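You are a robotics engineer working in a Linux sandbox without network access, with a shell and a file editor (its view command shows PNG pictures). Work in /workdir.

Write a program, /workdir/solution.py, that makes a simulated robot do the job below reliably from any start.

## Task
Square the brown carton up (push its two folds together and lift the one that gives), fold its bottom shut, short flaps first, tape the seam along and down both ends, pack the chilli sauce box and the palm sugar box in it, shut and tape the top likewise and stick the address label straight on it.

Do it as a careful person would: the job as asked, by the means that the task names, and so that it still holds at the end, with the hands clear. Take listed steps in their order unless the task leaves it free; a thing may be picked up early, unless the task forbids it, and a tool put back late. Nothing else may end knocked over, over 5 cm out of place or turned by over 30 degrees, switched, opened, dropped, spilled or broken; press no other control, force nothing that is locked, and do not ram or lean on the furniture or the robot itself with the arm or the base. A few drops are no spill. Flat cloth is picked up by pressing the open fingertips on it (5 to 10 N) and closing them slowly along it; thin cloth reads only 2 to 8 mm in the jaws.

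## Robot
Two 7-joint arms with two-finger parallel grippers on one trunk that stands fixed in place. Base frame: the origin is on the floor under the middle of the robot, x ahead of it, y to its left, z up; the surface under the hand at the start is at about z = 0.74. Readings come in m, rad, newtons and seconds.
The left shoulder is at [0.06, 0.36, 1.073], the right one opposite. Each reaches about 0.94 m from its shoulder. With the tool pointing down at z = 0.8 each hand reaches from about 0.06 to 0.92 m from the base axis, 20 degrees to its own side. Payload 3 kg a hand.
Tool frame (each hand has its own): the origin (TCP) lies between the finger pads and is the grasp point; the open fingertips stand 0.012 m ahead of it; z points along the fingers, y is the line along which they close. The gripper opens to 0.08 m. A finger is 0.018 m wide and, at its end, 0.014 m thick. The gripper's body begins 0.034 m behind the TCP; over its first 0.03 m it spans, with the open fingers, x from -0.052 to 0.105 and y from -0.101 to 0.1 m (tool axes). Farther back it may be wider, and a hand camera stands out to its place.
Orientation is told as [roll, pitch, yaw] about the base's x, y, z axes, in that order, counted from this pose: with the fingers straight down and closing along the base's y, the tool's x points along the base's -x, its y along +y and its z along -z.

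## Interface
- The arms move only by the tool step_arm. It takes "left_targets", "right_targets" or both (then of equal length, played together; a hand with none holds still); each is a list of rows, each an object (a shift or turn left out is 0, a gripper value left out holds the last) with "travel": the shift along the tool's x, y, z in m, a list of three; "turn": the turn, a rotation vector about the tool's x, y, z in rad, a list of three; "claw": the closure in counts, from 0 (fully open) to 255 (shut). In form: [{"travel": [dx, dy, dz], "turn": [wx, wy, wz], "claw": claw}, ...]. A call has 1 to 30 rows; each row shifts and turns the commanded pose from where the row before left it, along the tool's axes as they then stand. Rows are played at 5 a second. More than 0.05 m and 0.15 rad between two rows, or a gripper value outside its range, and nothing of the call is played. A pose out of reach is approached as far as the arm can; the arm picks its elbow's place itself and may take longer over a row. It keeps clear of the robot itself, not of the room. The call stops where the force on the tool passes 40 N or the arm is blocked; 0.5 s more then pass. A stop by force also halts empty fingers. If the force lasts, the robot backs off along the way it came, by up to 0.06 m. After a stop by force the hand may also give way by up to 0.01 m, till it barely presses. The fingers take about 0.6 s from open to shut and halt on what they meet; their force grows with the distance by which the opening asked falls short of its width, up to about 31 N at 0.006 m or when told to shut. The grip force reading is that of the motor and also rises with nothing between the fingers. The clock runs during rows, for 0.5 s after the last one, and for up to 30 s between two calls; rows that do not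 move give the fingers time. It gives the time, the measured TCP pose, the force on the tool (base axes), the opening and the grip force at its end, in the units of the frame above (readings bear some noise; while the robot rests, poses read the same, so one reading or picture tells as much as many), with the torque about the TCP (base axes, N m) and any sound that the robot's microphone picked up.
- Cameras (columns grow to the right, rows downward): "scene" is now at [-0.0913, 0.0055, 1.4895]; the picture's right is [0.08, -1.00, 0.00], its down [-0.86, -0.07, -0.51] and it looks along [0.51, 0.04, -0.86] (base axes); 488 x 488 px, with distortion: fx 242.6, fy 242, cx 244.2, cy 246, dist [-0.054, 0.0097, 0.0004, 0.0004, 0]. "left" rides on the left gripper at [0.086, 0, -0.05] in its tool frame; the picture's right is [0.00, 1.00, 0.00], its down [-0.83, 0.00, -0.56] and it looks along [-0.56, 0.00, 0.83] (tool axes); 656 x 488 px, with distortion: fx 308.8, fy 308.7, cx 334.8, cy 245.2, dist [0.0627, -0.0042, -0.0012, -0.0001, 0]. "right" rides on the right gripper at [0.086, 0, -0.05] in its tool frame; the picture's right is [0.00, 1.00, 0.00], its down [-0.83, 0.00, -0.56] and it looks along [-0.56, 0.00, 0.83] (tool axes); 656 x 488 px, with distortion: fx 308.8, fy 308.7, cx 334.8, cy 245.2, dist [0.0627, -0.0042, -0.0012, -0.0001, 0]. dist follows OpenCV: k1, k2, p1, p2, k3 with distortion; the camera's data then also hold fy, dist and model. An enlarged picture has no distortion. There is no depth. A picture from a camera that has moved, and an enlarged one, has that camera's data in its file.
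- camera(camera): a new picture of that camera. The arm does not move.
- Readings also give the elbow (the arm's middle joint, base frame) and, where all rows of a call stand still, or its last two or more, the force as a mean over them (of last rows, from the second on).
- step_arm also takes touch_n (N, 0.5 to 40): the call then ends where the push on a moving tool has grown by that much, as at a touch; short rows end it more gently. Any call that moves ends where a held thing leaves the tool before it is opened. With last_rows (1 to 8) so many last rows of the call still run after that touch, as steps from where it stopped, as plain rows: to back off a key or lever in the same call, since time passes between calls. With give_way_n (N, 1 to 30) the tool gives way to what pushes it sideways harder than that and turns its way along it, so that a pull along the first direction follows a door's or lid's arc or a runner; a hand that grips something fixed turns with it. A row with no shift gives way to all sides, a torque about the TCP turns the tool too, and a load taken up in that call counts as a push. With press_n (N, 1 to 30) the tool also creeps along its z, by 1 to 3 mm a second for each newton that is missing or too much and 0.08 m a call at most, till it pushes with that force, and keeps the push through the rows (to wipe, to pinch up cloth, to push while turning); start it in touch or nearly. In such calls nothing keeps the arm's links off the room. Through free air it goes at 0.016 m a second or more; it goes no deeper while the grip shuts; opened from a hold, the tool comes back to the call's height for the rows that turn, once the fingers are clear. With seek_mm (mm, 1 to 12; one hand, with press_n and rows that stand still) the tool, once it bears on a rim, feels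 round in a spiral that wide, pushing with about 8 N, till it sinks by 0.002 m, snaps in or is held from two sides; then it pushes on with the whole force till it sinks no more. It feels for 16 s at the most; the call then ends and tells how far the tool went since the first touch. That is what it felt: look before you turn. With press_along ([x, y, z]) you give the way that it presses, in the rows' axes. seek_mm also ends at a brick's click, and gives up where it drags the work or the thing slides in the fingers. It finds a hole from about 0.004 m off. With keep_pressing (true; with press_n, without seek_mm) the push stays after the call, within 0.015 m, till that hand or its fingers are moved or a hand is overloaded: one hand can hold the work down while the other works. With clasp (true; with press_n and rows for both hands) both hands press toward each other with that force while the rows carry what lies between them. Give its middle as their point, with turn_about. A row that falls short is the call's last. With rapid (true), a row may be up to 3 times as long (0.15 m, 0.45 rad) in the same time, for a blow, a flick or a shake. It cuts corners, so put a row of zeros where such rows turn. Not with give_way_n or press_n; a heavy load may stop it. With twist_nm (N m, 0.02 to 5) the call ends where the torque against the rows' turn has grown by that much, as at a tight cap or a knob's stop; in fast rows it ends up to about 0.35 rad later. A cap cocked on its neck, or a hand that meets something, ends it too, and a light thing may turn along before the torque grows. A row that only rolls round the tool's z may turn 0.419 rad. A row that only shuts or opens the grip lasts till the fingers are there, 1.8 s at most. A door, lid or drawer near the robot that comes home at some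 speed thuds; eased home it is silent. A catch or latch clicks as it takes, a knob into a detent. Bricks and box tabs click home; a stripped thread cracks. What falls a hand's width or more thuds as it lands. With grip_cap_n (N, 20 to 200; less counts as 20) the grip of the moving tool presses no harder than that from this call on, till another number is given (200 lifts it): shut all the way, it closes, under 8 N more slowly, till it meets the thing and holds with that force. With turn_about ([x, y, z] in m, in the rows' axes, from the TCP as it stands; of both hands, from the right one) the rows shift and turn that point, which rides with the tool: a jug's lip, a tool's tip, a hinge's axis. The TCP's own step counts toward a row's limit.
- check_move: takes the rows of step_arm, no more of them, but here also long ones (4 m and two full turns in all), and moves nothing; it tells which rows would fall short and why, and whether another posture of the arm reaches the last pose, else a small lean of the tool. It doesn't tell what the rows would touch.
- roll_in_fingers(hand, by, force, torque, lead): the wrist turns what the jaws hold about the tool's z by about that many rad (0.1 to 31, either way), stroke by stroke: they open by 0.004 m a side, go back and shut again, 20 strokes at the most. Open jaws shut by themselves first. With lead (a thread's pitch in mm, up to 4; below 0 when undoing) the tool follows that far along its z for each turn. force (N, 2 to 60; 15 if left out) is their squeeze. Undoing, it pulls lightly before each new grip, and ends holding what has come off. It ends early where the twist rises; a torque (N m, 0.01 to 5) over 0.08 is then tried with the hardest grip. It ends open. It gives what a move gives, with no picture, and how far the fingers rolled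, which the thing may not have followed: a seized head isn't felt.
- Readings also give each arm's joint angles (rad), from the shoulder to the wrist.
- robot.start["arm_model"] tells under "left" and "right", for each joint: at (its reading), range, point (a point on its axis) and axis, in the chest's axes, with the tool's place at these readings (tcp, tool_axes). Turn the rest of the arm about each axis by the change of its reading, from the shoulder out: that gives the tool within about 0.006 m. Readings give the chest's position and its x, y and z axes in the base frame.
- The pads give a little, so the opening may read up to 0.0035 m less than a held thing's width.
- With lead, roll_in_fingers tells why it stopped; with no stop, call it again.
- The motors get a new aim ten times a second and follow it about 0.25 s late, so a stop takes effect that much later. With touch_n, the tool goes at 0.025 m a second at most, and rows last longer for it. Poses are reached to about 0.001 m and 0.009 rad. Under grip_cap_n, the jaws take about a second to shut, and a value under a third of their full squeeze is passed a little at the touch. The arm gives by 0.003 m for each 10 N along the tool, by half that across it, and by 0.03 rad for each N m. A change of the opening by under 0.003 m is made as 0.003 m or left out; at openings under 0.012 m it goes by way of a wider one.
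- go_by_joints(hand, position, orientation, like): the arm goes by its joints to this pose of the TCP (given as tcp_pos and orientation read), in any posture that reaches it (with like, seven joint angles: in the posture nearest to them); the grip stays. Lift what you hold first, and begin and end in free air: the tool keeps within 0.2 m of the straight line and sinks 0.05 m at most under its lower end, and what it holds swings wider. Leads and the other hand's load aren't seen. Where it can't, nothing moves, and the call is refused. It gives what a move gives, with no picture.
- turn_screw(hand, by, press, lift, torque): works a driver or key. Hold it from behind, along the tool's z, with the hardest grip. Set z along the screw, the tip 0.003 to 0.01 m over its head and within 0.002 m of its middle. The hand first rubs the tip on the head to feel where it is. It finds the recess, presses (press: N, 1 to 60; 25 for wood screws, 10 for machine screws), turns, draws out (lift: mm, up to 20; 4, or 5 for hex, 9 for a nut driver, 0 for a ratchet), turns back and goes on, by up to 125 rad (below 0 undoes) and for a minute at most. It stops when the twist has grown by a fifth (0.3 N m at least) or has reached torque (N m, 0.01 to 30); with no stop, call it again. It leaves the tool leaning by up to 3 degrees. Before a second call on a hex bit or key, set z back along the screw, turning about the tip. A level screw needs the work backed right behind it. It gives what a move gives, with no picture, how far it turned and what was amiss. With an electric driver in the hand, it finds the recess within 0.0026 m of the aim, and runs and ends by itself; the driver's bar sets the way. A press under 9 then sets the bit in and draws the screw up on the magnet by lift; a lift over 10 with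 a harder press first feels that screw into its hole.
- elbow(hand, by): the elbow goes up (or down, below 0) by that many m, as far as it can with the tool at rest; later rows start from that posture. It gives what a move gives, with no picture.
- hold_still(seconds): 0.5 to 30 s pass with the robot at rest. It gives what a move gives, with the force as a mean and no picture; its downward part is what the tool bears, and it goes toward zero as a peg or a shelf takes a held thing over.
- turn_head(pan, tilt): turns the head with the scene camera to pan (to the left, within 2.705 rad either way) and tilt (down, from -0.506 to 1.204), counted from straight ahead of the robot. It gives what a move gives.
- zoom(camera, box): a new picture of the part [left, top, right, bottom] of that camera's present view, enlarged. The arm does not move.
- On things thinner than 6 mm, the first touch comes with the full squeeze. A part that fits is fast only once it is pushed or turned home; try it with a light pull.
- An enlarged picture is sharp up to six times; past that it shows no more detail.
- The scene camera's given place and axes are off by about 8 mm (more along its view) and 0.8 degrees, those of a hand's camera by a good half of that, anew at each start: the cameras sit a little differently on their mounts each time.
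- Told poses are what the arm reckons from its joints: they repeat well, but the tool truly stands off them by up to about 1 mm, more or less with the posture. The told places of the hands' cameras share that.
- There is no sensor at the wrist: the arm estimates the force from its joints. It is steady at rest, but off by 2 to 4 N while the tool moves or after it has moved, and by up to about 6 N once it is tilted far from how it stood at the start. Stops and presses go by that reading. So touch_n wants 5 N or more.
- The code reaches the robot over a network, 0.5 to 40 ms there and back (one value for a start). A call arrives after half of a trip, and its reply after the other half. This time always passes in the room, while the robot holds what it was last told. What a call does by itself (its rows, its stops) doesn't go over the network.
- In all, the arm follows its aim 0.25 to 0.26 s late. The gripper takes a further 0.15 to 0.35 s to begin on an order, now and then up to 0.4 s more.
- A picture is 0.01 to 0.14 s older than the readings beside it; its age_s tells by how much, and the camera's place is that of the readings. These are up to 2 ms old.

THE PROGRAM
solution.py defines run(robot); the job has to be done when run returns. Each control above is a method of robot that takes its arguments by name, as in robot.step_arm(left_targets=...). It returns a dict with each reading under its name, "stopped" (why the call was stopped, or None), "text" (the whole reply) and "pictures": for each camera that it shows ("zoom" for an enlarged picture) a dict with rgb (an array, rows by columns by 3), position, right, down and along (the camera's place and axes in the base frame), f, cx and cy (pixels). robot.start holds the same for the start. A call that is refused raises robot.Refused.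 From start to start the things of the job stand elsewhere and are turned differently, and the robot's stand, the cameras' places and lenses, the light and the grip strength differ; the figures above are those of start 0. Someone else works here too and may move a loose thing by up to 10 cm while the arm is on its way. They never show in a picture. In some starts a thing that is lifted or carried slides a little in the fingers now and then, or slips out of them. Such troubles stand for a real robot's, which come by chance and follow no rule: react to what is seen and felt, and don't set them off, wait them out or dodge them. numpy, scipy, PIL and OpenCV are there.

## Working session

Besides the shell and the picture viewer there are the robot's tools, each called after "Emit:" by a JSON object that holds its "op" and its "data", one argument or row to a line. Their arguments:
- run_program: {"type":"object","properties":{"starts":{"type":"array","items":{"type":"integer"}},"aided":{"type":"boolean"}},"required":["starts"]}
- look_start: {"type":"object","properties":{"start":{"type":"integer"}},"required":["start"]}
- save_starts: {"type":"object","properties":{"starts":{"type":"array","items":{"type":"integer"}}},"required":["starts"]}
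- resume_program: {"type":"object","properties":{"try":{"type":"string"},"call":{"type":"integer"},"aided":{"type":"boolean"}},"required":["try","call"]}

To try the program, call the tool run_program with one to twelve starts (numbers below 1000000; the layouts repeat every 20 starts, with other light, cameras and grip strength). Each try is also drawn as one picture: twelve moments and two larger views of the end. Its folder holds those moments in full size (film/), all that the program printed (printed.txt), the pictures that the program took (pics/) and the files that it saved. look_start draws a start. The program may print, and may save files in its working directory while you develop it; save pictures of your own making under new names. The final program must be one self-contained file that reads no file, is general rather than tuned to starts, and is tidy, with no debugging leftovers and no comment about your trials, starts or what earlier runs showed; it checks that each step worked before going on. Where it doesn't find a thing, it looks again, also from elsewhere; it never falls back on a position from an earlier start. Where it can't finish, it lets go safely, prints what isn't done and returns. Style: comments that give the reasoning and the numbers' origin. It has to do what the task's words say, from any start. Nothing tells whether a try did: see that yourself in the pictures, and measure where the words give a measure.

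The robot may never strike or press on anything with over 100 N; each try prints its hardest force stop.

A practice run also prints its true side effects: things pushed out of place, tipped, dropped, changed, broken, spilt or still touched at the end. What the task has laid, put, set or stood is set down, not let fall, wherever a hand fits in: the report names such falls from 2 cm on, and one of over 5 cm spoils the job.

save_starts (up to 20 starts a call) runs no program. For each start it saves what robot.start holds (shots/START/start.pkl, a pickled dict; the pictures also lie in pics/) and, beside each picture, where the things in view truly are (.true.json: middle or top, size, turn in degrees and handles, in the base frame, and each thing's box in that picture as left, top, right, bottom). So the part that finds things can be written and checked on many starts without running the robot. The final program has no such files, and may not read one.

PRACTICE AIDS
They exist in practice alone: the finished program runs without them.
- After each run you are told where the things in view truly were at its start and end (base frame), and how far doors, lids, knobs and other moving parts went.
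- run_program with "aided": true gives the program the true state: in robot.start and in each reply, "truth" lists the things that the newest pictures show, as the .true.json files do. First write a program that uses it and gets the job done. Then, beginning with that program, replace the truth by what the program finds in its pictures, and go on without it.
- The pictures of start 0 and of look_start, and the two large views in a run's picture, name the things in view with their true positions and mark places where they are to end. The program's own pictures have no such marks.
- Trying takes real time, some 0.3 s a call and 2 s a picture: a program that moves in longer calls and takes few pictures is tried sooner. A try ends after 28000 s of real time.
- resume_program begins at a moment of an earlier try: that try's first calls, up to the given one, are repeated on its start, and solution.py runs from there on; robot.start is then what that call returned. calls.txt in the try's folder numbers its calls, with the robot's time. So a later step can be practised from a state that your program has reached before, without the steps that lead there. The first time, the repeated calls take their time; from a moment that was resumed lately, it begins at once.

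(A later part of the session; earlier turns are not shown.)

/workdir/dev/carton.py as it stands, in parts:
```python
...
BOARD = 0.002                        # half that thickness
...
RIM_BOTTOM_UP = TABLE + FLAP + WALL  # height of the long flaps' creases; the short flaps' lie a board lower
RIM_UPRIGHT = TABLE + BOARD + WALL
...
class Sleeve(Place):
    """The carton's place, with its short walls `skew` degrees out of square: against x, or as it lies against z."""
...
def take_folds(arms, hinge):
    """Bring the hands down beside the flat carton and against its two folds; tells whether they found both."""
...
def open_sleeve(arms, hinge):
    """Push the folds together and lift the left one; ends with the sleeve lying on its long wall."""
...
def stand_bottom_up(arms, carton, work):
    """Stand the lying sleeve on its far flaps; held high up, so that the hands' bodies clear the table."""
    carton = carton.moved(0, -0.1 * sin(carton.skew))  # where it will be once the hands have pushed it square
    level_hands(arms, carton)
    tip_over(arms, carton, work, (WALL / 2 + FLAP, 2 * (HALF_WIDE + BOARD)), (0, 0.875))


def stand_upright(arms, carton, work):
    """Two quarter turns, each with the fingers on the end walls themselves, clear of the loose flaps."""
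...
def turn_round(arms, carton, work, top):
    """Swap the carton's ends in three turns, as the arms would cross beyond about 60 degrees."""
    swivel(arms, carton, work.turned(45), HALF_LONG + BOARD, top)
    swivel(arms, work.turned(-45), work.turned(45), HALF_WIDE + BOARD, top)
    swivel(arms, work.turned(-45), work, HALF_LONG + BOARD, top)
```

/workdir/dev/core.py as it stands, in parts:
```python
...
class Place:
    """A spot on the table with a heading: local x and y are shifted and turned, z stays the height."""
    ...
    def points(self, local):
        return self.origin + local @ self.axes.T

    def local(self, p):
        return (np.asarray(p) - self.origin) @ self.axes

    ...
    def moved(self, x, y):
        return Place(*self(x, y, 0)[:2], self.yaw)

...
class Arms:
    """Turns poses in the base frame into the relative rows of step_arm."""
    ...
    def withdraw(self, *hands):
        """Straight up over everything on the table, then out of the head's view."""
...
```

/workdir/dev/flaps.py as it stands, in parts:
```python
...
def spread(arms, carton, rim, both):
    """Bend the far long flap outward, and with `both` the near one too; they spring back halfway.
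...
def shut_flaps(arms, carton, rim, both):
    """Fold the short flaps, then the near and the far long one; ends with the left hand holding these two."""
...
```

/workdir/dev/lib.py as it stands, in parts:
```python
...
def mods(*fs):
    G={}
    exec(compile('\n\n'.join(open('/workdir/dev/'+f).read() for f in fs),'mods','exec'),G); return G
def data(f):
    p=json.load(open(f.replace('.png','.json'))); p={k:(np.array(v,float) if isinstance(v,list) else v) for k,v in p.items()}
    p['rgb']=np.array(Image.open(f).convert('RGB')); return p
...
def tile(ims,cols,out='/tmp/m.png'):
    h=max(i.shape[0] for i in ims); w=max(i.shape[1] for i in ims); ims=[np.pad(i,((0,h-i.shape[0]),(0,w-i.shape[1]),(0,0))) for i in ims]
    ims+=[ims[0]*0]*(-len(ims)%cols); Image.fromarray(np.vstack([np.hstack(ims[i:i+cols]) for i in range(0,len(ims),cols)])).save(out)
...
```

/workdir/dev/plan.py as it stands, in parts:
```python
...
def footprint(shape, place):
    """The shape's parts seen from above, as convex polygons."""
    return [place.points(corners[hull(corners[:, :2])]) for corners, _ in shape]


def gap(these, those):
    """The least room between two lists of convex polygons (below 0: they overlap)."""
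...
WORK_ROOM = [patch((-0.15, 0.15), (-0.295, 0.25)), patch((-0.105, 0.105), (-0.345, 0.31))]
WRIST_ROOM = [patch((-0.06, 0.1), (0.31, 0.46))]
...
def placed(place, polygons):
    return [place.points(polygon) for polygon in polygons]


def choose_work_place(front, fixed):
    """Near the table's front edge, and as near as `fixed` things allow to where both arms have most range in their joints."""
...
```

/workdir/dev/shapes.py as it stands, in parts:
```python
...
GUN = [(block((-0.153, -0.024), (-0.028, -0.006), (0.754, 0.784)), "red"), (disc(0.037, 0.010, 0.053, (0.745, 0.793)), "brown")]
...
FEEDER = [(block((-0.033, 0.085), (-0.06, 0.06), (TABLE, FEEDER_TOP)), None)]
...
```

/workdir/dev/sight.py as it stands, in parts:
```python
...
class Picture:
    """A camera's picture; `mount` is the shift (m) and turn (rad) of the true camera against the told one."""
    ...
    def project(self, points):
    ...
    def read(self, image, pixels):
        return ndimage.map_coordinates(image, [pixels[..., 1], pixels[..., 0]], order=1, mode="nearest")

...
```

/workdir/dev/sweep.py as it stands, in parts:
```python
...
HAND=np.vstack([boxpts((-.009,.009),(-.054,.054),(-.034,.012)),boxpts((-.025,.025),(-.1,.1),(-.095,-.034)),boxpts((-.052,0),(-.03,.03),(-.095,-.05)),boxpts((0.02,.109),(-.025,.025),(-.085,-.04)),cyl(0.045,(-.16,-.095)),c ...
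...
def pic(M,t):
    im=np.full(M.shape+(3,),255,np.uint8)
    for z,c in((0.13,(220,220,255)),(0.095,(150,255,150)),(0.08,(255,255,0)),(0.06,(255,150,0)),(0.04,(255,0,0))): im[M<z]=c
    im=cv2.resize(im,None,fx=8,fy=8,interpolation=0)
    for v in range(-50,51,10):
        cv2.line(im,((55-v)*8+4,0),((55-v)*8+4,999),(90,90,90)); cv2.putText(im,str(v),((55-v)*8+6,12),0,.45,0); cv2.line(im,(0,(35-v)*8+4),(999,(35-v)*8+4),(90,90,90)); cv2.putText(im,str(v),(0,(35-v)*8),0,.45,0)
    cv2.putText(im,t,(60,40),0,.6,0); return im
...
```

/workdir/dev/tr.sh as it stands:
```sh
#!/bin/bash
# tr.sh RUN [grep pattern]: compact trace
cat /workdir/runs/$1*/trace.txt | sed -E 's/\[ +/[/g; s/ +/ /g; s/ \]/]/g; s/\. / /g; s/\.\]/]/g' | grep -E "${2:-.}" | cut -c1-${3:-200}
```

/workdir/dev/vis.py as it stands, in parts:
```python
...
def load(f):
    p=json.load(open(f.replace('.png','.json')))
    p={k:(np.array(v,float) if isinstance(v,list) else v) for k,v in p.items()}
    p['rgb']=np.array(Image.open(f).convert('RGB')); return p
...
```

View /tmp/m.png

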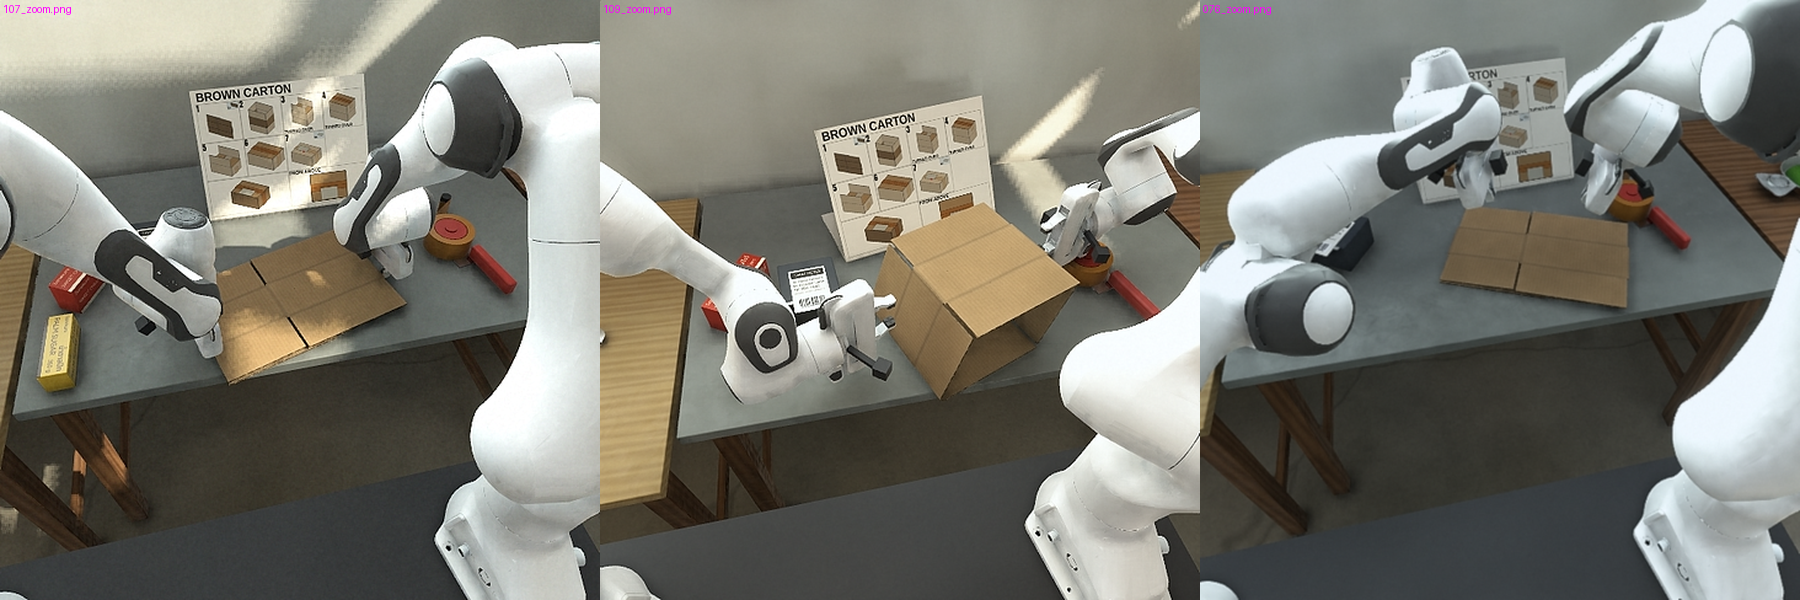

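```bash
cd /workdir/runs; for d in 08[5-9]* 090*; do echo $d; [ -f $d/trace.txt ] && ../dev/tr.sh ${d%x} 'take_folds|square_up:|open_sleeve' 300 | sed -E 's/q\[[^]]*\]//g; s/w0\.[0-9]+//g' | head -7 | tail -6; done; grep -n "" 090_start204/calls.txt | sed -n '90,95p' | cut -c1-400
```

```text
085_start24
086_start4
087_start4
088_start204
98 90 step square_up:717 l[0.519 0.049 0.775] F[-2 0 2]   r[0.632 -0.378 0.774] F[-2 1 3]   
99 92 step square_up:717 l[0.519 0.05 0.754] F[-1 -2 1]   r[0.632 -0.379 0.753] F[-0 -0 2]   
100 94 step square_up:718 l[0.522 0.042 0.754] F[-10 18 7]   r[0.629 -0.371 0.754] F[5 -16 2]   
101 95 step square_up:723 l[0.522 0.041 0.771] F[-4 16 -1]   r[0.629 -0.372 0.754] F[5 -17 1]   
102 97 step square_up:723 l[0.524 0.036 0.804] F[-7 14 0]   r[0.63 -0.374 0.754] F[4 -17 0]   
103 99 step square_up:723 l[0.53 0.014 0.865] F[-6 18 7]   r[0.63 -0.376 0.754] F[4 -18 -1]   
088_start210
103 105 step square_up:717 l[0.504 -0.036 0.775] F[1 1 -0]   r[0.658 -0.451 0.775] F[-1 -1 1]   
104 107 step square_up:717 l[0.505 -0.036 0.754] F[1 2 0]   r[0.658 -0.451 0.755] F[-0 -0 -0]   
105 109 step square_up:718 l[0.508 -0.044 0.754] F[-6 18 6]   r[0.655 -0.444 0.757] F[6 -17 0]   
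106 110 step square_up:723 l[0.508 -0.045 0.772] F[-5 16 1]   r[0.655 -0.444 0.757] F[7 -16 1]   
107 112 step square_up:723 l[0.511 -0.05 0.806] F[-6 17 3]   r[0.655 -0.447 0.757] F[5 -17 -0]   
108 114 step square_up:723 l[0.519 -0.071 0.865] F[-6 15 6]   r[0.656 -0.449 0.756] F[4 -17 -1]   
088_start217
79 72 step square_up:717 l[0.458 -0.083 0.773] F[-0 -0 0]   r[0.61 -0.5 0.776] F[-2 0 -1]   
80 74 step square_up:717 l[0.458 -0.083 0.753] F[-4 2 4]   r[0.61 -0.5 0.755] F[-1 0 -1]   
81 75 step square_up:718 l[0.462 -0.093 0.753] F[-10 17 10]   r[0.606 -0.494 0.756] F[6 -15 -1]   
82 76 step square_up:723 l[0.462 -0.093 0.768] F[-8 15 -1]   r[0.606 -0.494 0.756] F[6 -15 -1]   
83 78 step square_up:723 l[0.464 -0.097 0.802] F[-6 16 1]   r[0.607 -0.495 0.756] F[4 -17 -2]   
84 81 step square_up:723 l[0.472 -0.118 0.86] F[-8 19 7]   r[0.608 -0.498 0.757] F[6 -18 -2]   
088_start219
089_start10
090_start200
66 66 step take_folds:770 l[0.431 0.054 0.771] F[-2 0 2]   r[0.548 -0.373 0.772] F[-1 1 -0]   
67 68 step take_folds:771 l[0.431 0.054 0.754] F[-0 -0 2]   r[0.549 -0.373 0.754] F[0 2 0]   
68 69 step take_folds:773 l[0.434 0.045 0.754] F[-5 16 9]   r[0.546 -0.365 0.755] F[4 -12 -1]   
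69 70 step open_sleeve:783 l[0.434 0.045 0.77] F[-4 15 -0]   r[0.546 -0.365 0.755] F[4 -12 -2]   
70 72 step open_sleeve:783 l[0.436 0.04 0.804] F[-4 14 2]   r[0.546 -0.366 0.754] F[4 -13 -2]   
71 75 step open_sleeve:783 l[0.442 0.019 0.863] F[-5 19 8]   r[0.547 -0.37 0.754] F[3 -13 -2]   
090_start204
90 88 step take_folds:770 l[0.518 0.051 0.919] F[-1 -1 4]   r[0.635 -0.377 0.92] F[1 -2 -0]   
91 90 step take_folds:770 l[0.518 0.051 0.77] F[-2 2 1]   r[0.634 -0.378 0.772] F[-1 -2 0]   
92 91 step take_folds:771 l[0.518 0.05 0.754] F[-2 1 5]   r[0.634 -0.378 0.754] F[-2 -1 2]   
93 92 step take_folds:773 l[0.52 0.044 0.754] F[-0 -1 2]   r[0.632 -0.371 0.754] F[1 -0 1]   stopped in row 4 (left hand): the force on the tool passed its limit at 40 N (the readings are from after the stop); the commanded
090_start206
090_start210
92 96 step take_folds:770 l[0.506 -0.037 0.772] F[2 1 -0]   r[0.658 -0.454 0.772] F[-1 -2 -1]   
93 98 step take_folds:771 l[0.506 -0.036 0.754] F[1 2 0]   r[0.657 -0.454 0.754] F[1 -0 3]   
94 100 step take_folds:773 l[0.51 -0.045 0.754] F[-6 16 6]   r[0.654 -0.446 0.756] F[5 -14 0]   
95 101 step open_sleeve:783 l[0.511 -0.046 0.771] F[-4 14 0]   r[0.654 -0.447 0.756] F[4 -14 -0]   
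96 102 step open_sleeve:783 l[0.512 -0.051 0.805] F[-4 15 2]   r[0.654 -0.448 0.756] F[5 -14 -0]   
97 105 step open_sleeve:783 l[0.521 -0.072 0.865] F[-5 15 6]   r[0.655 -0.451 0.756] F[6 -14 -0]   
090_start217
74 74 step take_folds:770 l[0.458 -0.073 0.772] F[-0 1 -0]   r[0.608 -0.49 0.772] F[-0 1 -2]   
75 76 step take_folds:771 l[0.457 -0.073 0.755] F[0 -0 1]   r[0.609 -0.491 0.754] F[-1 -0 0]   
76 77 step take_folds:773 l[0.46 -0.082 0.754] F[-8 16 7]   r[0.605 -0.483 0.756] F[3 -14 -1]   
77 78 step open_sleeve:783 l[0.46 -0.083 0.771] F[-6 14 -1]   r[0.605 -0.483 0.756] F[4 -15 -2]   
78 80 step open_sleeve:783 l[0.462 -0.088 0.805] F[-6 14 1]   r[0.605 -0.485 0.756] F[5 -12 -2]   
79 83 step open_sleeve:783 l[0.471 -0.109 0.865] F[-6 16 6]   r[0.606 -0.487 0.756] F[4 -15 -3]   
090_start219
66 69 step take_folds:770 l[0.407 -0.113 0.77] F[-0 -2 -1]   r[0.558 -0.531 0.772] F[-2 -0 0]   
67 70 step take_folds:771 l[0.407 -0.113 0.753] F[-0 -1 2]   r[0.557 -0.531 0.754] F[0 0 -1]   
68 72 step take_folds:773 l[0.41 -0.122 0.753] F[-6 15 8]   r[0.555 -0.523 0.756] F[4 -14 -1]   
69 73 step open_sleeve:783 l[0.41 -0.122 0.769] F[-4 13 -3]   r[0.555 -0.523 0.756] F[5 -15 -2]   
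70 75 step open_sleeve:783 l[0.412 -0.127 0.802] F[-6 14 -0]   r[0.555 -0.525 0.756] F[6 -15 -2]   
71 78 step open_sleeve:783 l[0.42 -0.149 0.862] F[-6 17 7]   r[0.556 -0.528 0.755] F[6 -17 -3]   
90:90 87.5 s step_arm
91:91 89.5 s step_arm
92:92 91.0 s step_arm
93:93 92.2 s step_arm
94:94 92.2 s zoom
95:95 93.4 s step_arm
```

```bash
cd /workdir/dev; cat lib.py sweep.py dry.py kin.py; python3 - <<E
import pickle
L=pickle.load(open('layouts.pkl','rb')); print(type(L), L[0] if not isinstance(L,dict) else list(L.items())[0])
W=pickle.load(open('works.pkl','rb')); print(type(W), W[0])
E
```

```text
import json,glob,pickle,sys,time
import numpy as np, cv2
from PIL import Image
def mods(*fs):
    G={}
    exec(compile('\n\n'.join(open('/workdir/dev/'+f).read() for f in fs),'mods','exec'),G); return G
def data(f):
    p=json.load(open(f.replace('.png','.json'))); p={k:(np.array(v,float) if isinstance(v,list) else v) for k,v in p.items()}
    p['rgb']=np.array(Image.open(f).convert('RGB')); return p
def things(pat): return {t['name']:t for f in sorted(glob.glob(pat))[::-1] for t in json.load(open(f))['things']}
def tile(ims,cols,out='/tmp/m.png'):
    h=max(i.shape[0] for i in ims); w=max(i.shape[1] for i in ims); ims=[np.pad(i,((0,h-i.shape[0]),(0,w-i.shape[1]),(0,0))) for i in ims]
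    ims+=[ims[0]*0]*(-len(ims)%cols); Image.fromarray(np.vstack([np.hstack(ims[i:i+cols]) for i in range(0,len(ims),cols)])).save(out)
def draw(G,d,pic,shape,place,k=1,im=None,reach=0.004):
    if im is None: im=cv2.resize(d['rgb'],None,fx=k,fy=k,interpolation=cv2.INTER_CUBIC)
    P,_,_=G['outline'](pic,shape,place); e=G['Edges'](pic,shape,place,reach)
    for px,c in((pic.project(place.points(P)),(0,255,255)),(e.pixels,(255,0,255))):
        for u in px: cv2.circle(im,tuple(int(v) for v in ((u+.5)*k-.5)*16),12,c,-1,cv2.LINE_AA,4)
    return im
import sys,runpy,traceback; sys.path.insert(0,'/workdir/dev')
import numpy as np, cv2
from lib import tile
from base import *
from scipy.spatial.transform import Rotation as Rot
def boxpts(xs,ys,zs,d=0.008): return np.array([(x,y,z) for x in np.linspace(*xs,int((xs[1]-xs[0])/d)+2) for y in np.linspace(*ys,int((ys[1]-ys[0])/d)+2) for z in np.linspace(*zs,int((zs[1]-zs[0])/d)+2)])
def cyl(r,zs): return np.array([(q*np.cos(a),q*np.sin(a),z) for q in(r,r*.7) for a in np.linspace(0,6.28,40) for z in np.arange(*zs,0.008)])
HAND=np.vstack([boxpts((-.009,.009),(-.054,.054),(-.034,.012)),boxpts((-.025,.025),(-.1,.1),(-.095,-.034)),boxpts((-.052,0),(-.03,.03),(-.095,-.05)),boxpts((0.02,.109),(-.025,.025),(-.085,-.04)),cyl(0.045,(-.16,-.095)),cyl(0.06,(-.29,-.16))])
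class Fake:
    def __init__(s):
        s.c={'left':(np.array([.42,.33,1.08]),np.diag([-1.,1,-1])),'right':(np.array([.45,-.5,1.08]),np.diag([-1.,1,-1]))}; s.log=[]; s.start=s.read()
    def read(s):
        r={'stopped':None,'text':''}
        for h in s.c: r.update({h+'_tcp_pos':s.c[h][0],h+'_orientation':R2rpy(s.c[h][1]),h+'_contact_force':[0,0,0],h+'_width':0})
        return r
    def step_arm(s,left_targets=None,right_targets=None,**k):
        fr=[f for f in traceback.extract_stack() if f.filename.endswith('solution.py') and f.name not in('move','go','shift','grip')][-1]
        for h,T in(('left',left_targets),('right',right_targets)):
            for row in T or []:
                p,R=s.c[h]; tr,tu=np.array(row.get('travel',[0,0,0])),np.array(row.get('turn',[0,0,0.]))
                for f in(.33,.66,1): s.c[h]=(p+R@tr*f,R@Rot.from_rotvec(tu*f).as_matrix()); s.log.append((fr.name,h,*s.c[h]))
        return s.read()
    def hold_still(s,**k): return s.read()
    def go_by_joints(s,hand,position,orientation,like=None):
        s.c[hand]=(np.array(position),rpy2R(orientation)); return s.read()
def sweep(fn,w,names=None):
    G=runpy.run_path('/workdir/solution.py'); g=G[fn].__globals__
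    for n in('show','pk','joints','snap','gk'): g[n]=lambda *a,**k:None
    f=Fake(); W=G['Place'](*w); G[fn](G['Arms'](f),W); M=np.full((70,110),1.)
    for n,h,p,R in f.log:
        if names and n not in names: continue
        P=W.local(p+HAND@R.T); i=np.round((0.35-P[:,0])/0.01).astype(int); j=np.round((0.55-P[:,1])/0.01).astype(int); k=(i>=0)&(i<70)&(j>=0)&(j<110)
        np.minimum.at(M,(i[k],j[k]),P[k,2]-0.74)
    return M
def pic(M,t):
    im=np.full(M.shape+(3,),255,np.uint8)
    for z,c in((0.13,(220,220,255)),(0.095,(150,255,150)),(0.08,(255,255,0)),(0.06,(255,150,0)),(0.04,(255,0,0))): im[M<z]=c
    im=cv2.resize(im,None,fx=8,fy=8,interpolation=0)
    for v in range(-50,51,10):
        cv2.line(im,((55-v)*8+4,0),((55-v)*8+4,999),(90,90,90)); cv2.putText(im,str(v),((55-v)*8+6,12),0,.45,0); cv2.line(im,(0,(35-v)*8+4),(999,(35-v)*8+4),(90,90,90)); cv2.putText(im,str(v),(0,(35-v)*8),0,.45,0)
    cv2.putText(im,t,(60,40),0,.6,0); return im
if __name__=='__main__':
    w=(0.53,-0.08,15)
    tile([pic(sweep('dry_sq',w),'square'),pic(sweep('dry',w,['tip_over','dry']),'tips'),pic(sweep('dry',w,['spread','shut_flaps']),'flaps'),pic(sweep('dry',w,['swivel']),'swivel')],2)
"""kinematic dry run: python3 dry.py  (imports /workdir/solution.py; its dry(a,work) is played for several work places)"""
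import sys,runpy,traceback; sys.path.insert(0,'/workdir/dev')
import numpy as np
from kin import ARM,Rot,R2rpy
def segd(a,b,c,d):
    t=np.linspace(0,1,8)[:,None]; P=a+t*(b-a); Q=c+t*(d-c)
    return np.linalg.norm(P[:,None]-Q[None],axis=2).min()
class Fake:
    def __init__(s):
        s.q={h:ARM[h].q0.copy() for h in ARM}; s.c={h:ARM[h].fk(s.q[h])[:2] for h in ARM}; s.log={}; s.w={h:.08 for h in ARM}; s.start=s.read()
    def read(s):
        r={'stopped':None,'text':'','t':0}
        for h in ARM:
            r.update({h+'_tcp_pos':s.c[h][0],h+'_orientation':R2rpy(s.c[h][1]),h+'_contact_force':[0,0,0],h+'_width':s.w[h],h+'_joint angles':s.q[h],h+'_elbow':ARM[h].fk(s.q[h])[2][3]})
        return r
    def step_arm(s,left_targets=None,right_targets=None,**k):
        fr=[f for f in traceback.extract_stack() if f.filename.endswith('solution.py') and f.name not in('move','go','shift','grip')][-1]
        key=(fr.name,fr.lineno); T={'left':left_targets,'right':right_targets}
        n=len(left_targets or right_targets); acc=0
        for i in range(n):
            for h in ARM:
                if not T[h]: continue
                row=T[h][i]; p,R=s.c[h]
                tr,tu=np.array(row.get('travel',[0,0,0])),np.array(row.get('turn',[0,0,0.]))
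                assert np.linalg.norm(tr)<=0.05 and np.linalg.norm(tu)<=0.15
                s.c[h]=(p+R@tr,R@Rot.from_rotvec(tu).as_matrix()); acc+=np.linalg.norm(tr)/0.05+np.linalg.norm(tu)/0.2
            if acc<1 and i<n-1: continue
            acc=0; L={}
            for h in ARM:
                if T[h]:
                    s.q[h],e=ARM[h].ik(*s.c[h],s.q[h],it=14,null=0.06); m=ARM[h].margin(s.q[h])
                    o=s.log.setdefault(key+(h,),[0,9,0,9,None]); o[0]=max(o[0],e)
                    if m.min()<o[1]: o[1]=m.min(); o[2]=m.argmin()+1; o[4]=s.q[h].copy()
                p,R,P,A=ARM[h].fk(s.q[h]); L[h]=[P[0],P[3],P[4],p-0.21*R[:,2],p-0.1*R[:,2]]
            d=min(segd(L['left'][i],L['left'][i+1],L['right'][j],L['right'][j+1]) for i in range(4) for j in range(4))
            for h in ARM:
                if key+(h,) in s.log: s.log[key+(h,)][3]=min(s.log[key+(h,)][3],d)
        return s.read()
    def hold_still(s,**k): return s.read()
    def turn_head(s,**k): return s.read()
    def go_by_joints(s,hand,position,orientation,like=None):
        from base import rpy2R
        s.c[hand]=(np.array(position),rpy2R(orientation)); s.q[hand],e=ARM[hand].ik(*s.c[hand],np.array(like,float),it=60,null=0.0); 
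        if e>1e-3: print('go_by_joints unreachable',e)
        return s.read()
def one(w):
    G=runpy.run_path('/workdir/solution.py'); g=G['dry'].__globals__
    for n in('show','pk','joints','snap','gk'): g[n]=lambda *a,**k:None
    f=Fake(); G['dry'](G['Arms'](f),G['Place'](*w)); out=[str(w)]
    for k,o in f.log.items():
        if o[0]>0.004 or o[1]<LIM or o[3]<0.15: out.append('   %s:%d %s err %.3f margin %.2f (q%d) gap %.2f q %s'%(*k,*o[:4],np.round(o[4],1)))
    return '\n'.join(out[:MAXN])
LIM=0.12; MAXN=7
if __name__=='__main__':
    from multiprocessing import Pool
    W=[eval(x) for x in sys.argv[1:]] or [(0.53,-0.08,15),(0.47,-0.08,15),(0.52,-0.25,15),(0.605,-0.11,15),(0.55,-0.25,15)]
    for r in Pool(2).map(one,W): print(r)
import numpy as np, pickle, sys
sys.path.insert(0,'/workdir/dev')
from base import *
class Arm:
    def __init__(s,m,chest=np.array([0,0,1.073])):
        s.q0=np.array(m['at']); s.lim=np.array(m['range']); s.pt=np.array(m['point'])+chest
        s.ax=np.array([unit(a) for a in m['axis']]); s.tcp=np.array(m['tcp'])+chest; s.R=np.array(m['tool_axes']).T
        u,_,v=np.linalg.svd(s.R); s.R=u@v
    def fk(s,q):
        R=np.eye(3);t=np.zeros(3);P=[];A=[]
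        Rs=Rot.from_rotvec(s.ax*(q-s.q0)[:,None]).as_matrix()
        for i in range(7):
            P.append(R@s.pt[i]+t);A.append(R@s.ax[i])
            t=t+R@(s.pt[i]-Rs[i]@s.pt[i]);R=R@Rs[i]
        return R@s.tcp+t,R@s.R,np.array(P),np.array(A)
    def ik(s,p,R,q,it=30,null=0.1):
        q=q.copy(); mid=s.lim.mean(1); half=(s.lim[:,1]-s.lim[:,0])/2
        for k in range(it):
            p0,Ra,P,A=s.fk(q)
            e=np.r_[p-p0,0.3*Rot.from_matrix(R@Ra.T).as_rotvec()]
            J=np.r_[np.cross(A,p0-P).T,0.3*A.T]
            Ji=J.T@np.linalg.inv(J@J.T+1e-4*np.eye(6))
            u=(q-mid)/half
            g=-null*u**5/half*(k<it-6)*3
            dq=Ji@e+(np.eye(7)-Ji@J)@g
            q=np.clip(q+dq*min(1,0.3/max(1e-9,np.abs(dq).max())),s.lim[:,0],s.lim[:,1])
            if k>8 and np.linalg.norm(e)<1e-4 and np.abs(dq).max()<2e-3: break
        p0,Ra,P,A=s.fk(q)
        return q,np.linalg.norm(p-p0)+0.3*Rot.from_matrix(R@Ra.T).magnitude()
    def margin(s,q): return np.minimum(q-s.lim[:,0],s.lim[:,1]-q)
    def path(s,way,q=None,verbose=False):
        q=s.q0.copy() if q is None else q; p0,Ra,_,_=s.fk(q); worst=0; mm=np.ones(7)*9; out=[]
        for p,R in [w[:2] for w in way]:
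            rv=Rot.from_matrix(Ra.T@R).as_rotvec(); n=int(max(np.linalg.norm(p-p0)/0.06,np.linalg.norm(rv)/0.25))+1; w=0
            for j in range(1,n+1):
                q,e=s.ik(p0+(p-p0)*j/n,Ra@Rot.from_rotvec(rv*j/n).as_matrix(),q); w=max(w,e); mm=np.minimum(mm,s.margin(q))
            p0,Ra=p,R; out.append((w,q.copy())); worst=max(worst,w)
            if verbose: print('  p',np.round(p,3),'err %.3f'%w,'q',np.round(q,2),'elbow',np.round(s.fk(q)[2][3],2))
        return worst,mm,out
D=pickle.load(open('/workdir/shots/4/start.pkl','rb'))
ARM={h:Arm(D['arm_model'][h]) for h in('left','right')}
<class 'dict'> (0, {'flat': (0.43, -0.037, 22.0), 'chilli': (0.462, 0.191, 8.0), 'sugar': (0.472, 0.337, -175.0), 'label': (0.646, 0.199, -26.0), 'gun': (0.589, -0.509, 16.0), 'edge': (0.3, 0.48), 'leaflet': (0.78, -0.174, -3.0)})
<class 'dict'> ((0.646, 0.199, -26.0), (np.float64(0.45), np.float64(-0.08), 15))
```

```bash
cd /workdir/dev; cat > rooms.py <<'E'
from lib import *
G=mods('core.py','sight.py','shapes.py','plan.py'); globals().update({k:v for k,v in G.items() if not k.startswith('__')})
L=pickle.load(open('layouts.pkl','rb'))
for i in range(20):
    l=L[i]; lab=Place(*l['label']); gun=Place(*l['gun'])
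    F,U=footprint(FEEDER,lab),footprint(GUN,gun)
    w=choose_work_place(l['edge'][0],F+U); R=placed(w,WORK_ROOM+WRIST_ROOM)
    loc=lambda P:np.vstack([w.local(p) for p in P])
    u=loc(U[1:]); f=loc(F)
    print(i,w,'feeder %.3f gun %.3f'%(gap(R,F),gap(R,U)),'roll x %.2f..%.2f ymax %.3f'%(u[:,0].min(),u[:,0].max(),u[:,1].max()),'| feeder x>%.3f y>%.3f'%(f[:,0].min(),f[:,1].min()),'flat',l['flat'],'gun',l['gun'],'edge',l['edge'])
E
python3 rooms.py
```

```text
0 (0.4500, -0.0800, 15.0 deg) feeder 0.047 gun 0.042 roll x 0.01..0.11 ymax -0.387 | feeder x>0.197 y>0.118 flat (0.43, -0.037, 22.0) gun (0.589, -0.509, 16.0) edge (0.3, 0.48)
1 (0.5150, -0.0800, 15.0 deg) feeder 0.028 gun 0.026 roll x 0.05..0.16 ymax -0.371 | feeder x>0.178 y>0.167 flat (0.568, -0.043, 8.0) gun (0.695, -0.485, 22.0) edge (0.38, 0.48)
2 (0.5950, -0.0800, 15.0 deg) feeder 0.031 gun 0.052 roll x -0.04..0.07 ymax -0.397 | feeder x>0.181 y>0.054 flat (0.577, -0.103, 2.0) gun (np.float64(0.6938528746265467), np.float64(-0.5266959641959382), np.float64(10.896259411404825)) edge (0.46, 0.42)
3 (0.5550, -0.0800, 15.0 deg) feeder 0.015 gun 0.110 roll x -0.05..0.06 ymax -0.455 | feeder x>0.165 y>0.055 flat (0.605, -0.145, 0.0) gun (np.float64(0.6537182762162846), np.float64(-0.5853778154041739), np.float64(8.80668657962102)) edge (0.42, 0.38)
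4 (0.5450, -0.0800, 15.0 deg) feeder 0.024 gun 0.090 roll x -0.07..0.04 ymax -0.435 | feeder x>0.174 y>0.052 flat (0.605, -0.145, 0.0) gun (0.624, -0.571, 10.0) edge (0.41, 0.38)
5 (0.5450, -0.0800, 15.0 deg) feeder 0.037 gun 0.042 roll x -0.05..0.05 ymax -0.387 | feeder x>0.187 y>0.100 flat (0.582, -0.121, 5.0) gun (0.624, -0.521, 10.0) edge (0.41, 0.43)
6 (0.6050, -0.0900, 20.0 deg) feeder 0.015 gun 0.098 roll x -0.02..0.09 ymax -0.443 | feeder x>0.165 y>0.094 flat (0.711, -0.214, -23.0) gun (np.float64(0.7749408304690593), np.float64(-0.5593267363390234), np.float64(10.03427117785659)) edge (0.47, 0.39)
7 (0.5000, -0.0400, 15.0 deg) feeder 0.026 gun 0.017 roll x 0.03..0.13 ymax -0.362 | feeder x>0.176 y>0.152 flat (0.541, -0.046, 1.0) gun (0.648, -0.433, 4.0) edge (0.35, 0.49)
8 (0.5000, -0.0400, 15.0 deg) feeder 0.025 gun 0.022 roll x -0.01..0.09 ymax -0.367 | feeder x>0.175 y>0.141 flat (0.575, -0.077, 10.0) gun (0.622, -0.462, 30.0) edge (0.35, 0.46)
9 (0.4950, -0.0800, 15.0 deg) feeder 0.024 gun 0.090 roll x -0.07..0.04 ymax -0.435 | feeder x>0.174 y>0.052 flat (0.555, -0.145, 0.0) gun (0.574, -0.571, 10.0) edge (0.36, 0.38)
10 (0.5250, -0.0800, 15.0 deg) feeder 0.018 gun 0.209 roll x -0.10..0.01 ymax -0.554 | feeder x>0.168 y>-0.050 flat (0.605, -0.245, 0.0) gun (np.float64(0.6032775053477827), np.float64(-0.6938320704059152), np.float64(8.880303388031091)) edge (0.39, 0.25)
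11 (0.5450, -0.0800, 15.0 deg) feeder 0.051 gun 0.211 roll x -0.02..0.08 ymax -0.556 | feeder x>0.201 y>-0.025 flat (0.553, -0.16, 14.0) gun (np.float64(0.6934304980533215), np.float64(-0.6719411452456518), np.float64(1.3034496789663828)) edge (0.41, 0.31)
12 (0.4350, -0.0800, 15.0 deg) feeder 0.025 gun 0.100 roll x -0.01..0.09 ymax -0.445 | feeder x>0.175 y>-0.008 flat (0.454, -0.207, -7.0) gun (0.569, -0.564, 7.0) edge (0.3, 0.33)
13 (0.4950, -0.0800, 15.0 deg) feeder 0.020 gun 0.217 roll x -0.08..0.02 ymax -0.562 | feeder x>0.170 y>0.101 flat (0.564, -0.193, -9.0) gun (np.float64(0.5903912330689197), np.float64(-0.6937819025098436), np.float64(3.970918488163833)) edge (0.36, 0.3)
14 (0.5000, -0.0800, 15.0 deg) feeder 0.021 gun 0.179 roll x -0.08..0.03 ymax -0.531 | feeder x>0.171 y>-0.029 flat (0.586, -0.182, -15.0) gun (np.float64(0.5873756005830273), np.float64(-0.6501053346728212), np.float64(-16.29667955533307)) edge (0.35, 0.31)
15 (0.5250, -0.0800, 15.0 deg) feeder 0.094 gun 0.098 roll x -0.04..0.07 ymax -0.443 | feeder x>0.244 y>-0.021 flat (0.562, -0.206, 11.0) gun (0.636, -0.573, 13.0) edge (0.39, 0.34)
16 (0.4950, -0.0900, 20.0 deg) feeder 0.017 gun 0.151 roll x -0.05..0.05 ymax -0.496 | feeder x>0.167 y>-0.013 flat (0.508, -0.203, 13.0) gun (0.653, -0.632, 28.0) edge (0.36, 0.33)
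17 (0.4850, -0.1600, 20.0 deg) feeder 0.017 gun 0.097 roll x -0.10..0.01 ymax -0.442 | feeder x>0.167 y>0.040 flat (0.567, -0.235, 14.0) gun (0.574, -0.645, -8.0) edge (0.35, 0.3)
18 (0.4450, -0.0800, 15.0 deg) feeder 0.018 gun 0.090 roll x 0.04..0.14 ymax -0.435 | feeder x>0.168 y>0.013 flat (0.559, -0.166, -28.0) gun (0.621, -0.54, 2.0) edge (0.31, 0.38)
19 (0.4550, -0.2300, 20.0 deg) feeder -0.019 gun -0.010 roll x -0.09..0.02 ymax -0.335 | feeder x>0.131 y>0.116 flat (0.515, -0.264, 12.0) gun (0.522, -0.624, 13.0) edge (0.32, 0.26)
```

```bash
cd /workdir/dev; cat > sweep2.py <<'E'
from lib import *
import sweep as S0, traceback
from scipy.spatial.transform import Rotation as Rot
G=mods('core.py','sight.py','shapes.py','plan.py','eyes.py','carton.py','flaps.py','gun.py'); globals().update({k:v for k,v in G.items() if not k.startswith('__')})
G['squeeze']=lambda *a:10; G['hold_seam']=lambda *a:None
class Fake(S0.Fake):
    def step_arm(s,left_targets=None,right_targets=None,**k):
        for h,T in(('left',left_targets),('right',right_targets)):
            for row in T or []:
                p,R=s.c[h]; tr,tu=np.array(row.get('travel',[0,0,0])),np.array(row.get('turn',[0,0,0.]))
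                for f in(.33,.66,1): s.c[h]=(p+R@tr*f,R@Rot.from_rotvec(tu*f).as_matrix()); s.log.append((h,*s.c[h]))
        return s.read()
W=Place(0.53,-0.08,15)
def sw(fn):
    f=Fake(); a=Arms(f); fn(a); M=np.full((70,110),1.)
    for h,p,R in f.log:
        P=W.local(p+S0.HAND@R.T); i=np.round((0.35-P[:,0])/0.01).astype(int); j=np.round((0.55-P[:,1])/0.01).astype(int); k=(i>=0)&(i<70)&(j>=0)&(j<110)
        np.minimum.at(M,(i[k],j[k]),P[k,2]-0.74)
    return M
def sq(a): h=W.moved(0,-0.12); take_folds(a,h); open_sleeve(a,h)
def fl(a):
    for rim in(RIM_BOTTOM_UP,RIM_UPRIGHT): spread(a,W,rim,rim==RIM_UPRIGHT); a.withdraw(); shut_flaps(a,W,rim,rim==RIM_UPRIGHT); a.withdraw(); turn_round(a,W,W,rim); a.withdraw()
tile([S0.pic(sw(f),t) for t,f in(('square',sq),('bottom up',lambda a:stand_bottom_up(a,Sleeve(W.moved(0,-0.03),17),W)),('upright',lambda a:stand_upright(a,W,W)),('flaps',fl))],2)
E
rm -f /tmp/m.png; python3 sweep2.py
```

```text
/workdir/dev/sweep2.py:12: UserWarning: Gimbal lock detected. Setting third angle to zero since it is not possible to uniquely determine all angles.
  return s.read()
```

View /tmp/m.png

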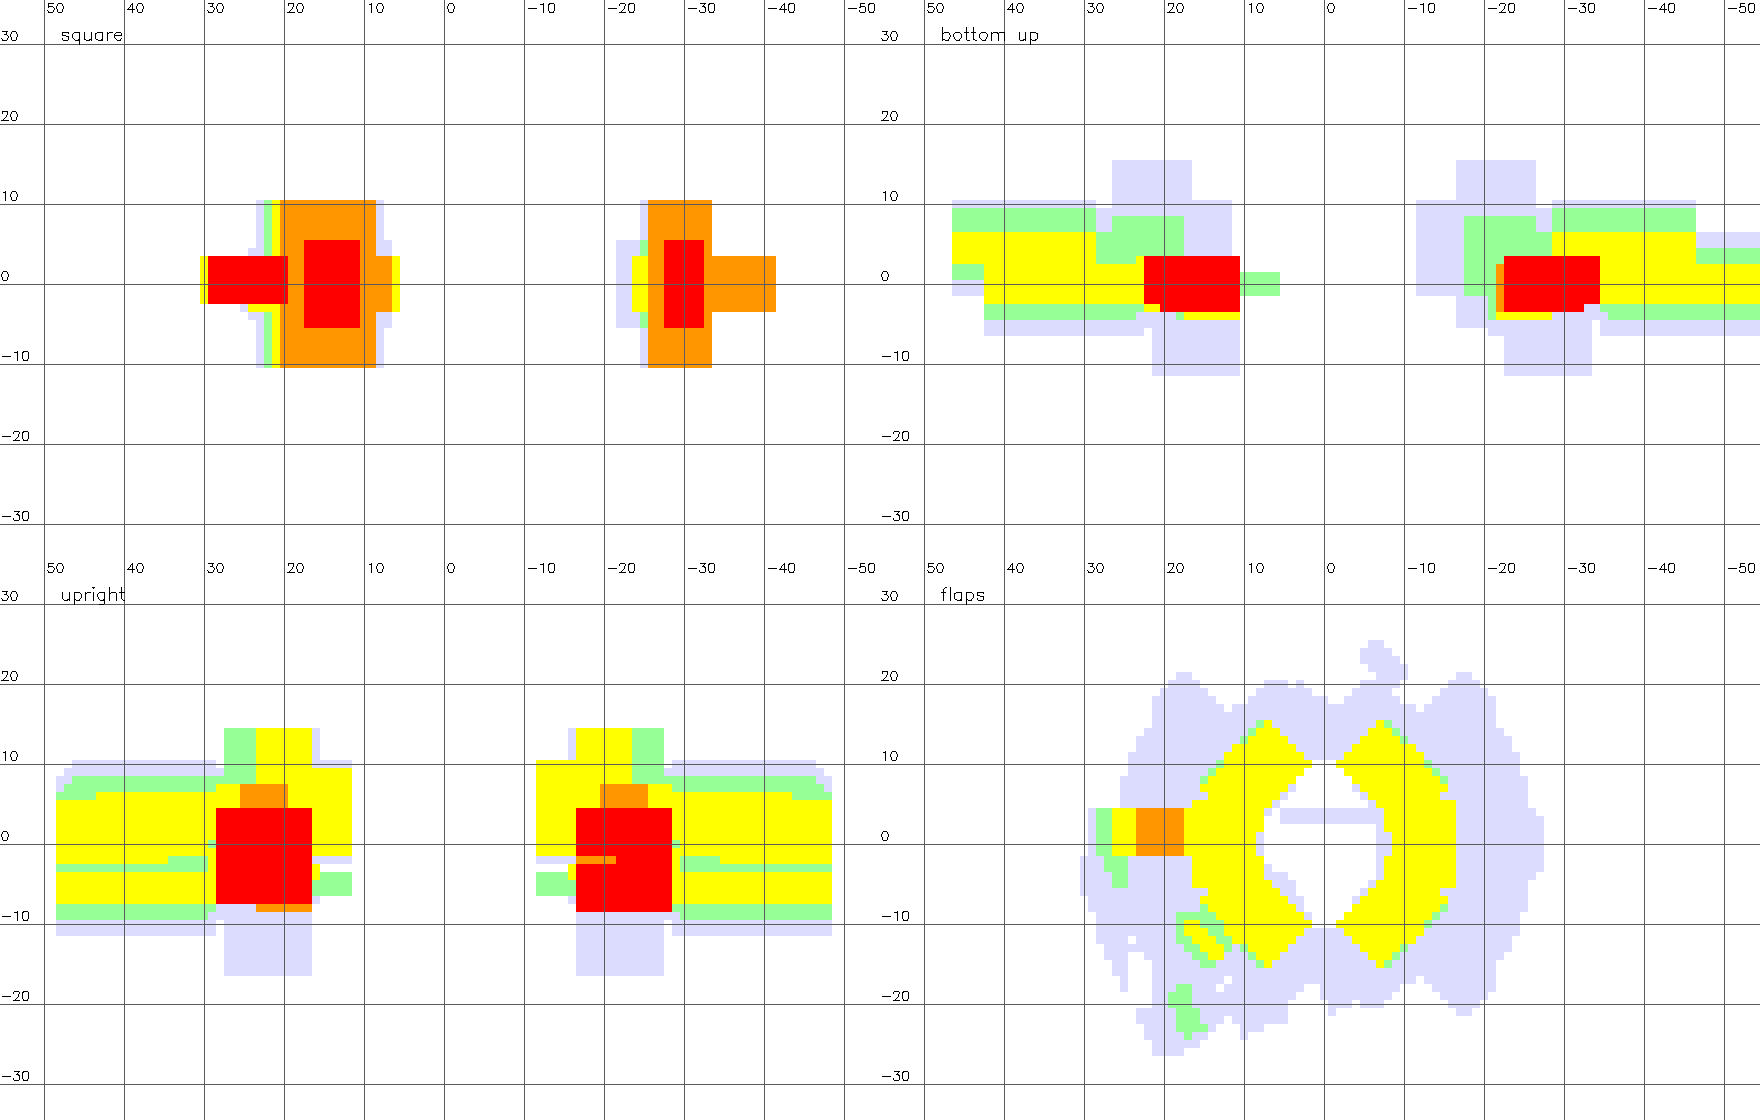

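```bash
cd /workdir/dev; cat > tapeset.py <<'E'
from lib import *
import re
G=mods('core.py','sight.py','shapes.py','plan.py','eyes.py','carton.py'); globals().update({k:v for k,v in G.items() if not k.startswith('__')})
np.set_printoptions(precision=2,suppress=True,linewidth=200)
ims=[]
for run in sys.argv[1:]:
  for d in sorted(glob.glob('/workdir/runs/'+run+'*')):
    if not glob.glob(d+'/state1.pkl'): continue
    S=pickle.load(open(d+'/state1.pkl','rb')); pics=sorted(glob.glob(d+'/pics/*_right.png'))[1:]; k=0; C=None; rim=RIM_BOTTOM_UP
    for l in open(d+'/trace.txt'):
        m=re.match(r'# locate .*\((.*), (.*), (.*) deg\).*skew (\S+)',l)
        if m: v=list(map(float,m.groups())); C=Sleeve(Place(*v[:3]),v[3])
        if l.startswith('# STEP 5'): rim=RIM_UPRIGHT
        if re.match(r'\d+ camera.* right',l):
            f=pics[k]; k+=1
            if 'tape_lies' in l:
                D=data(f); P=Picture(D,S['mounts']['right'])
                def prof(line):
                    a=np.array([[(x,y,z) for x in(-0.045,-0.011,0.011,0.045)] for y,z in line]); return P.read(P.chroma.sum(2),P.project(C.points(a)))@(-.5,.5,.5,-.5)
                w=prof([(-0.124,rim-z) for z in np.arange(0.004,0.08,0.004)]); t=prof([(y,rim+BOARD) for y in np.arange(-0.115,0.12,0.01)])
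                s=lambda w:''.join('#' if abs(x)>.2 else '+' if abs(x)>.12 else '.' for x in w)
                print(d[-8:],f[-13:-10],'top' if rim<.9 else 'bot',s(w),4*np.argmin(np.abs(w[1:])>.12)+4,s(t)); ims.append(cv2.resize(D['rgb'][100:,150:520],None,fx=.7,fy=.7))
tile(ims,6)
E
rm -f /tmp/m.png; python3 tapeset.py 090
```

```text
start200 172 bot ................... 4 .......................#
start200 217 bot ########........... 32 ########################
start200 273 bot ########........... 32 ########################
start210 227 bot #############+..... 56 ########################
start210 293 bot #############...... 52 ########################
start210 439 top ################### 4 ########+...............
start210 482 top ################### 4 ########################
start210 546 top ################### 4 ########################
start217 200 bot ................... 4 .......................#
start217 244 bot #############...... 52 ########################
start217 308 bot #############...... 52 ########################
start217 434 top .........########## 4 ........................
start217 471 top ################### 4 ########################
start217 532 top ################### 4 ########################
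```

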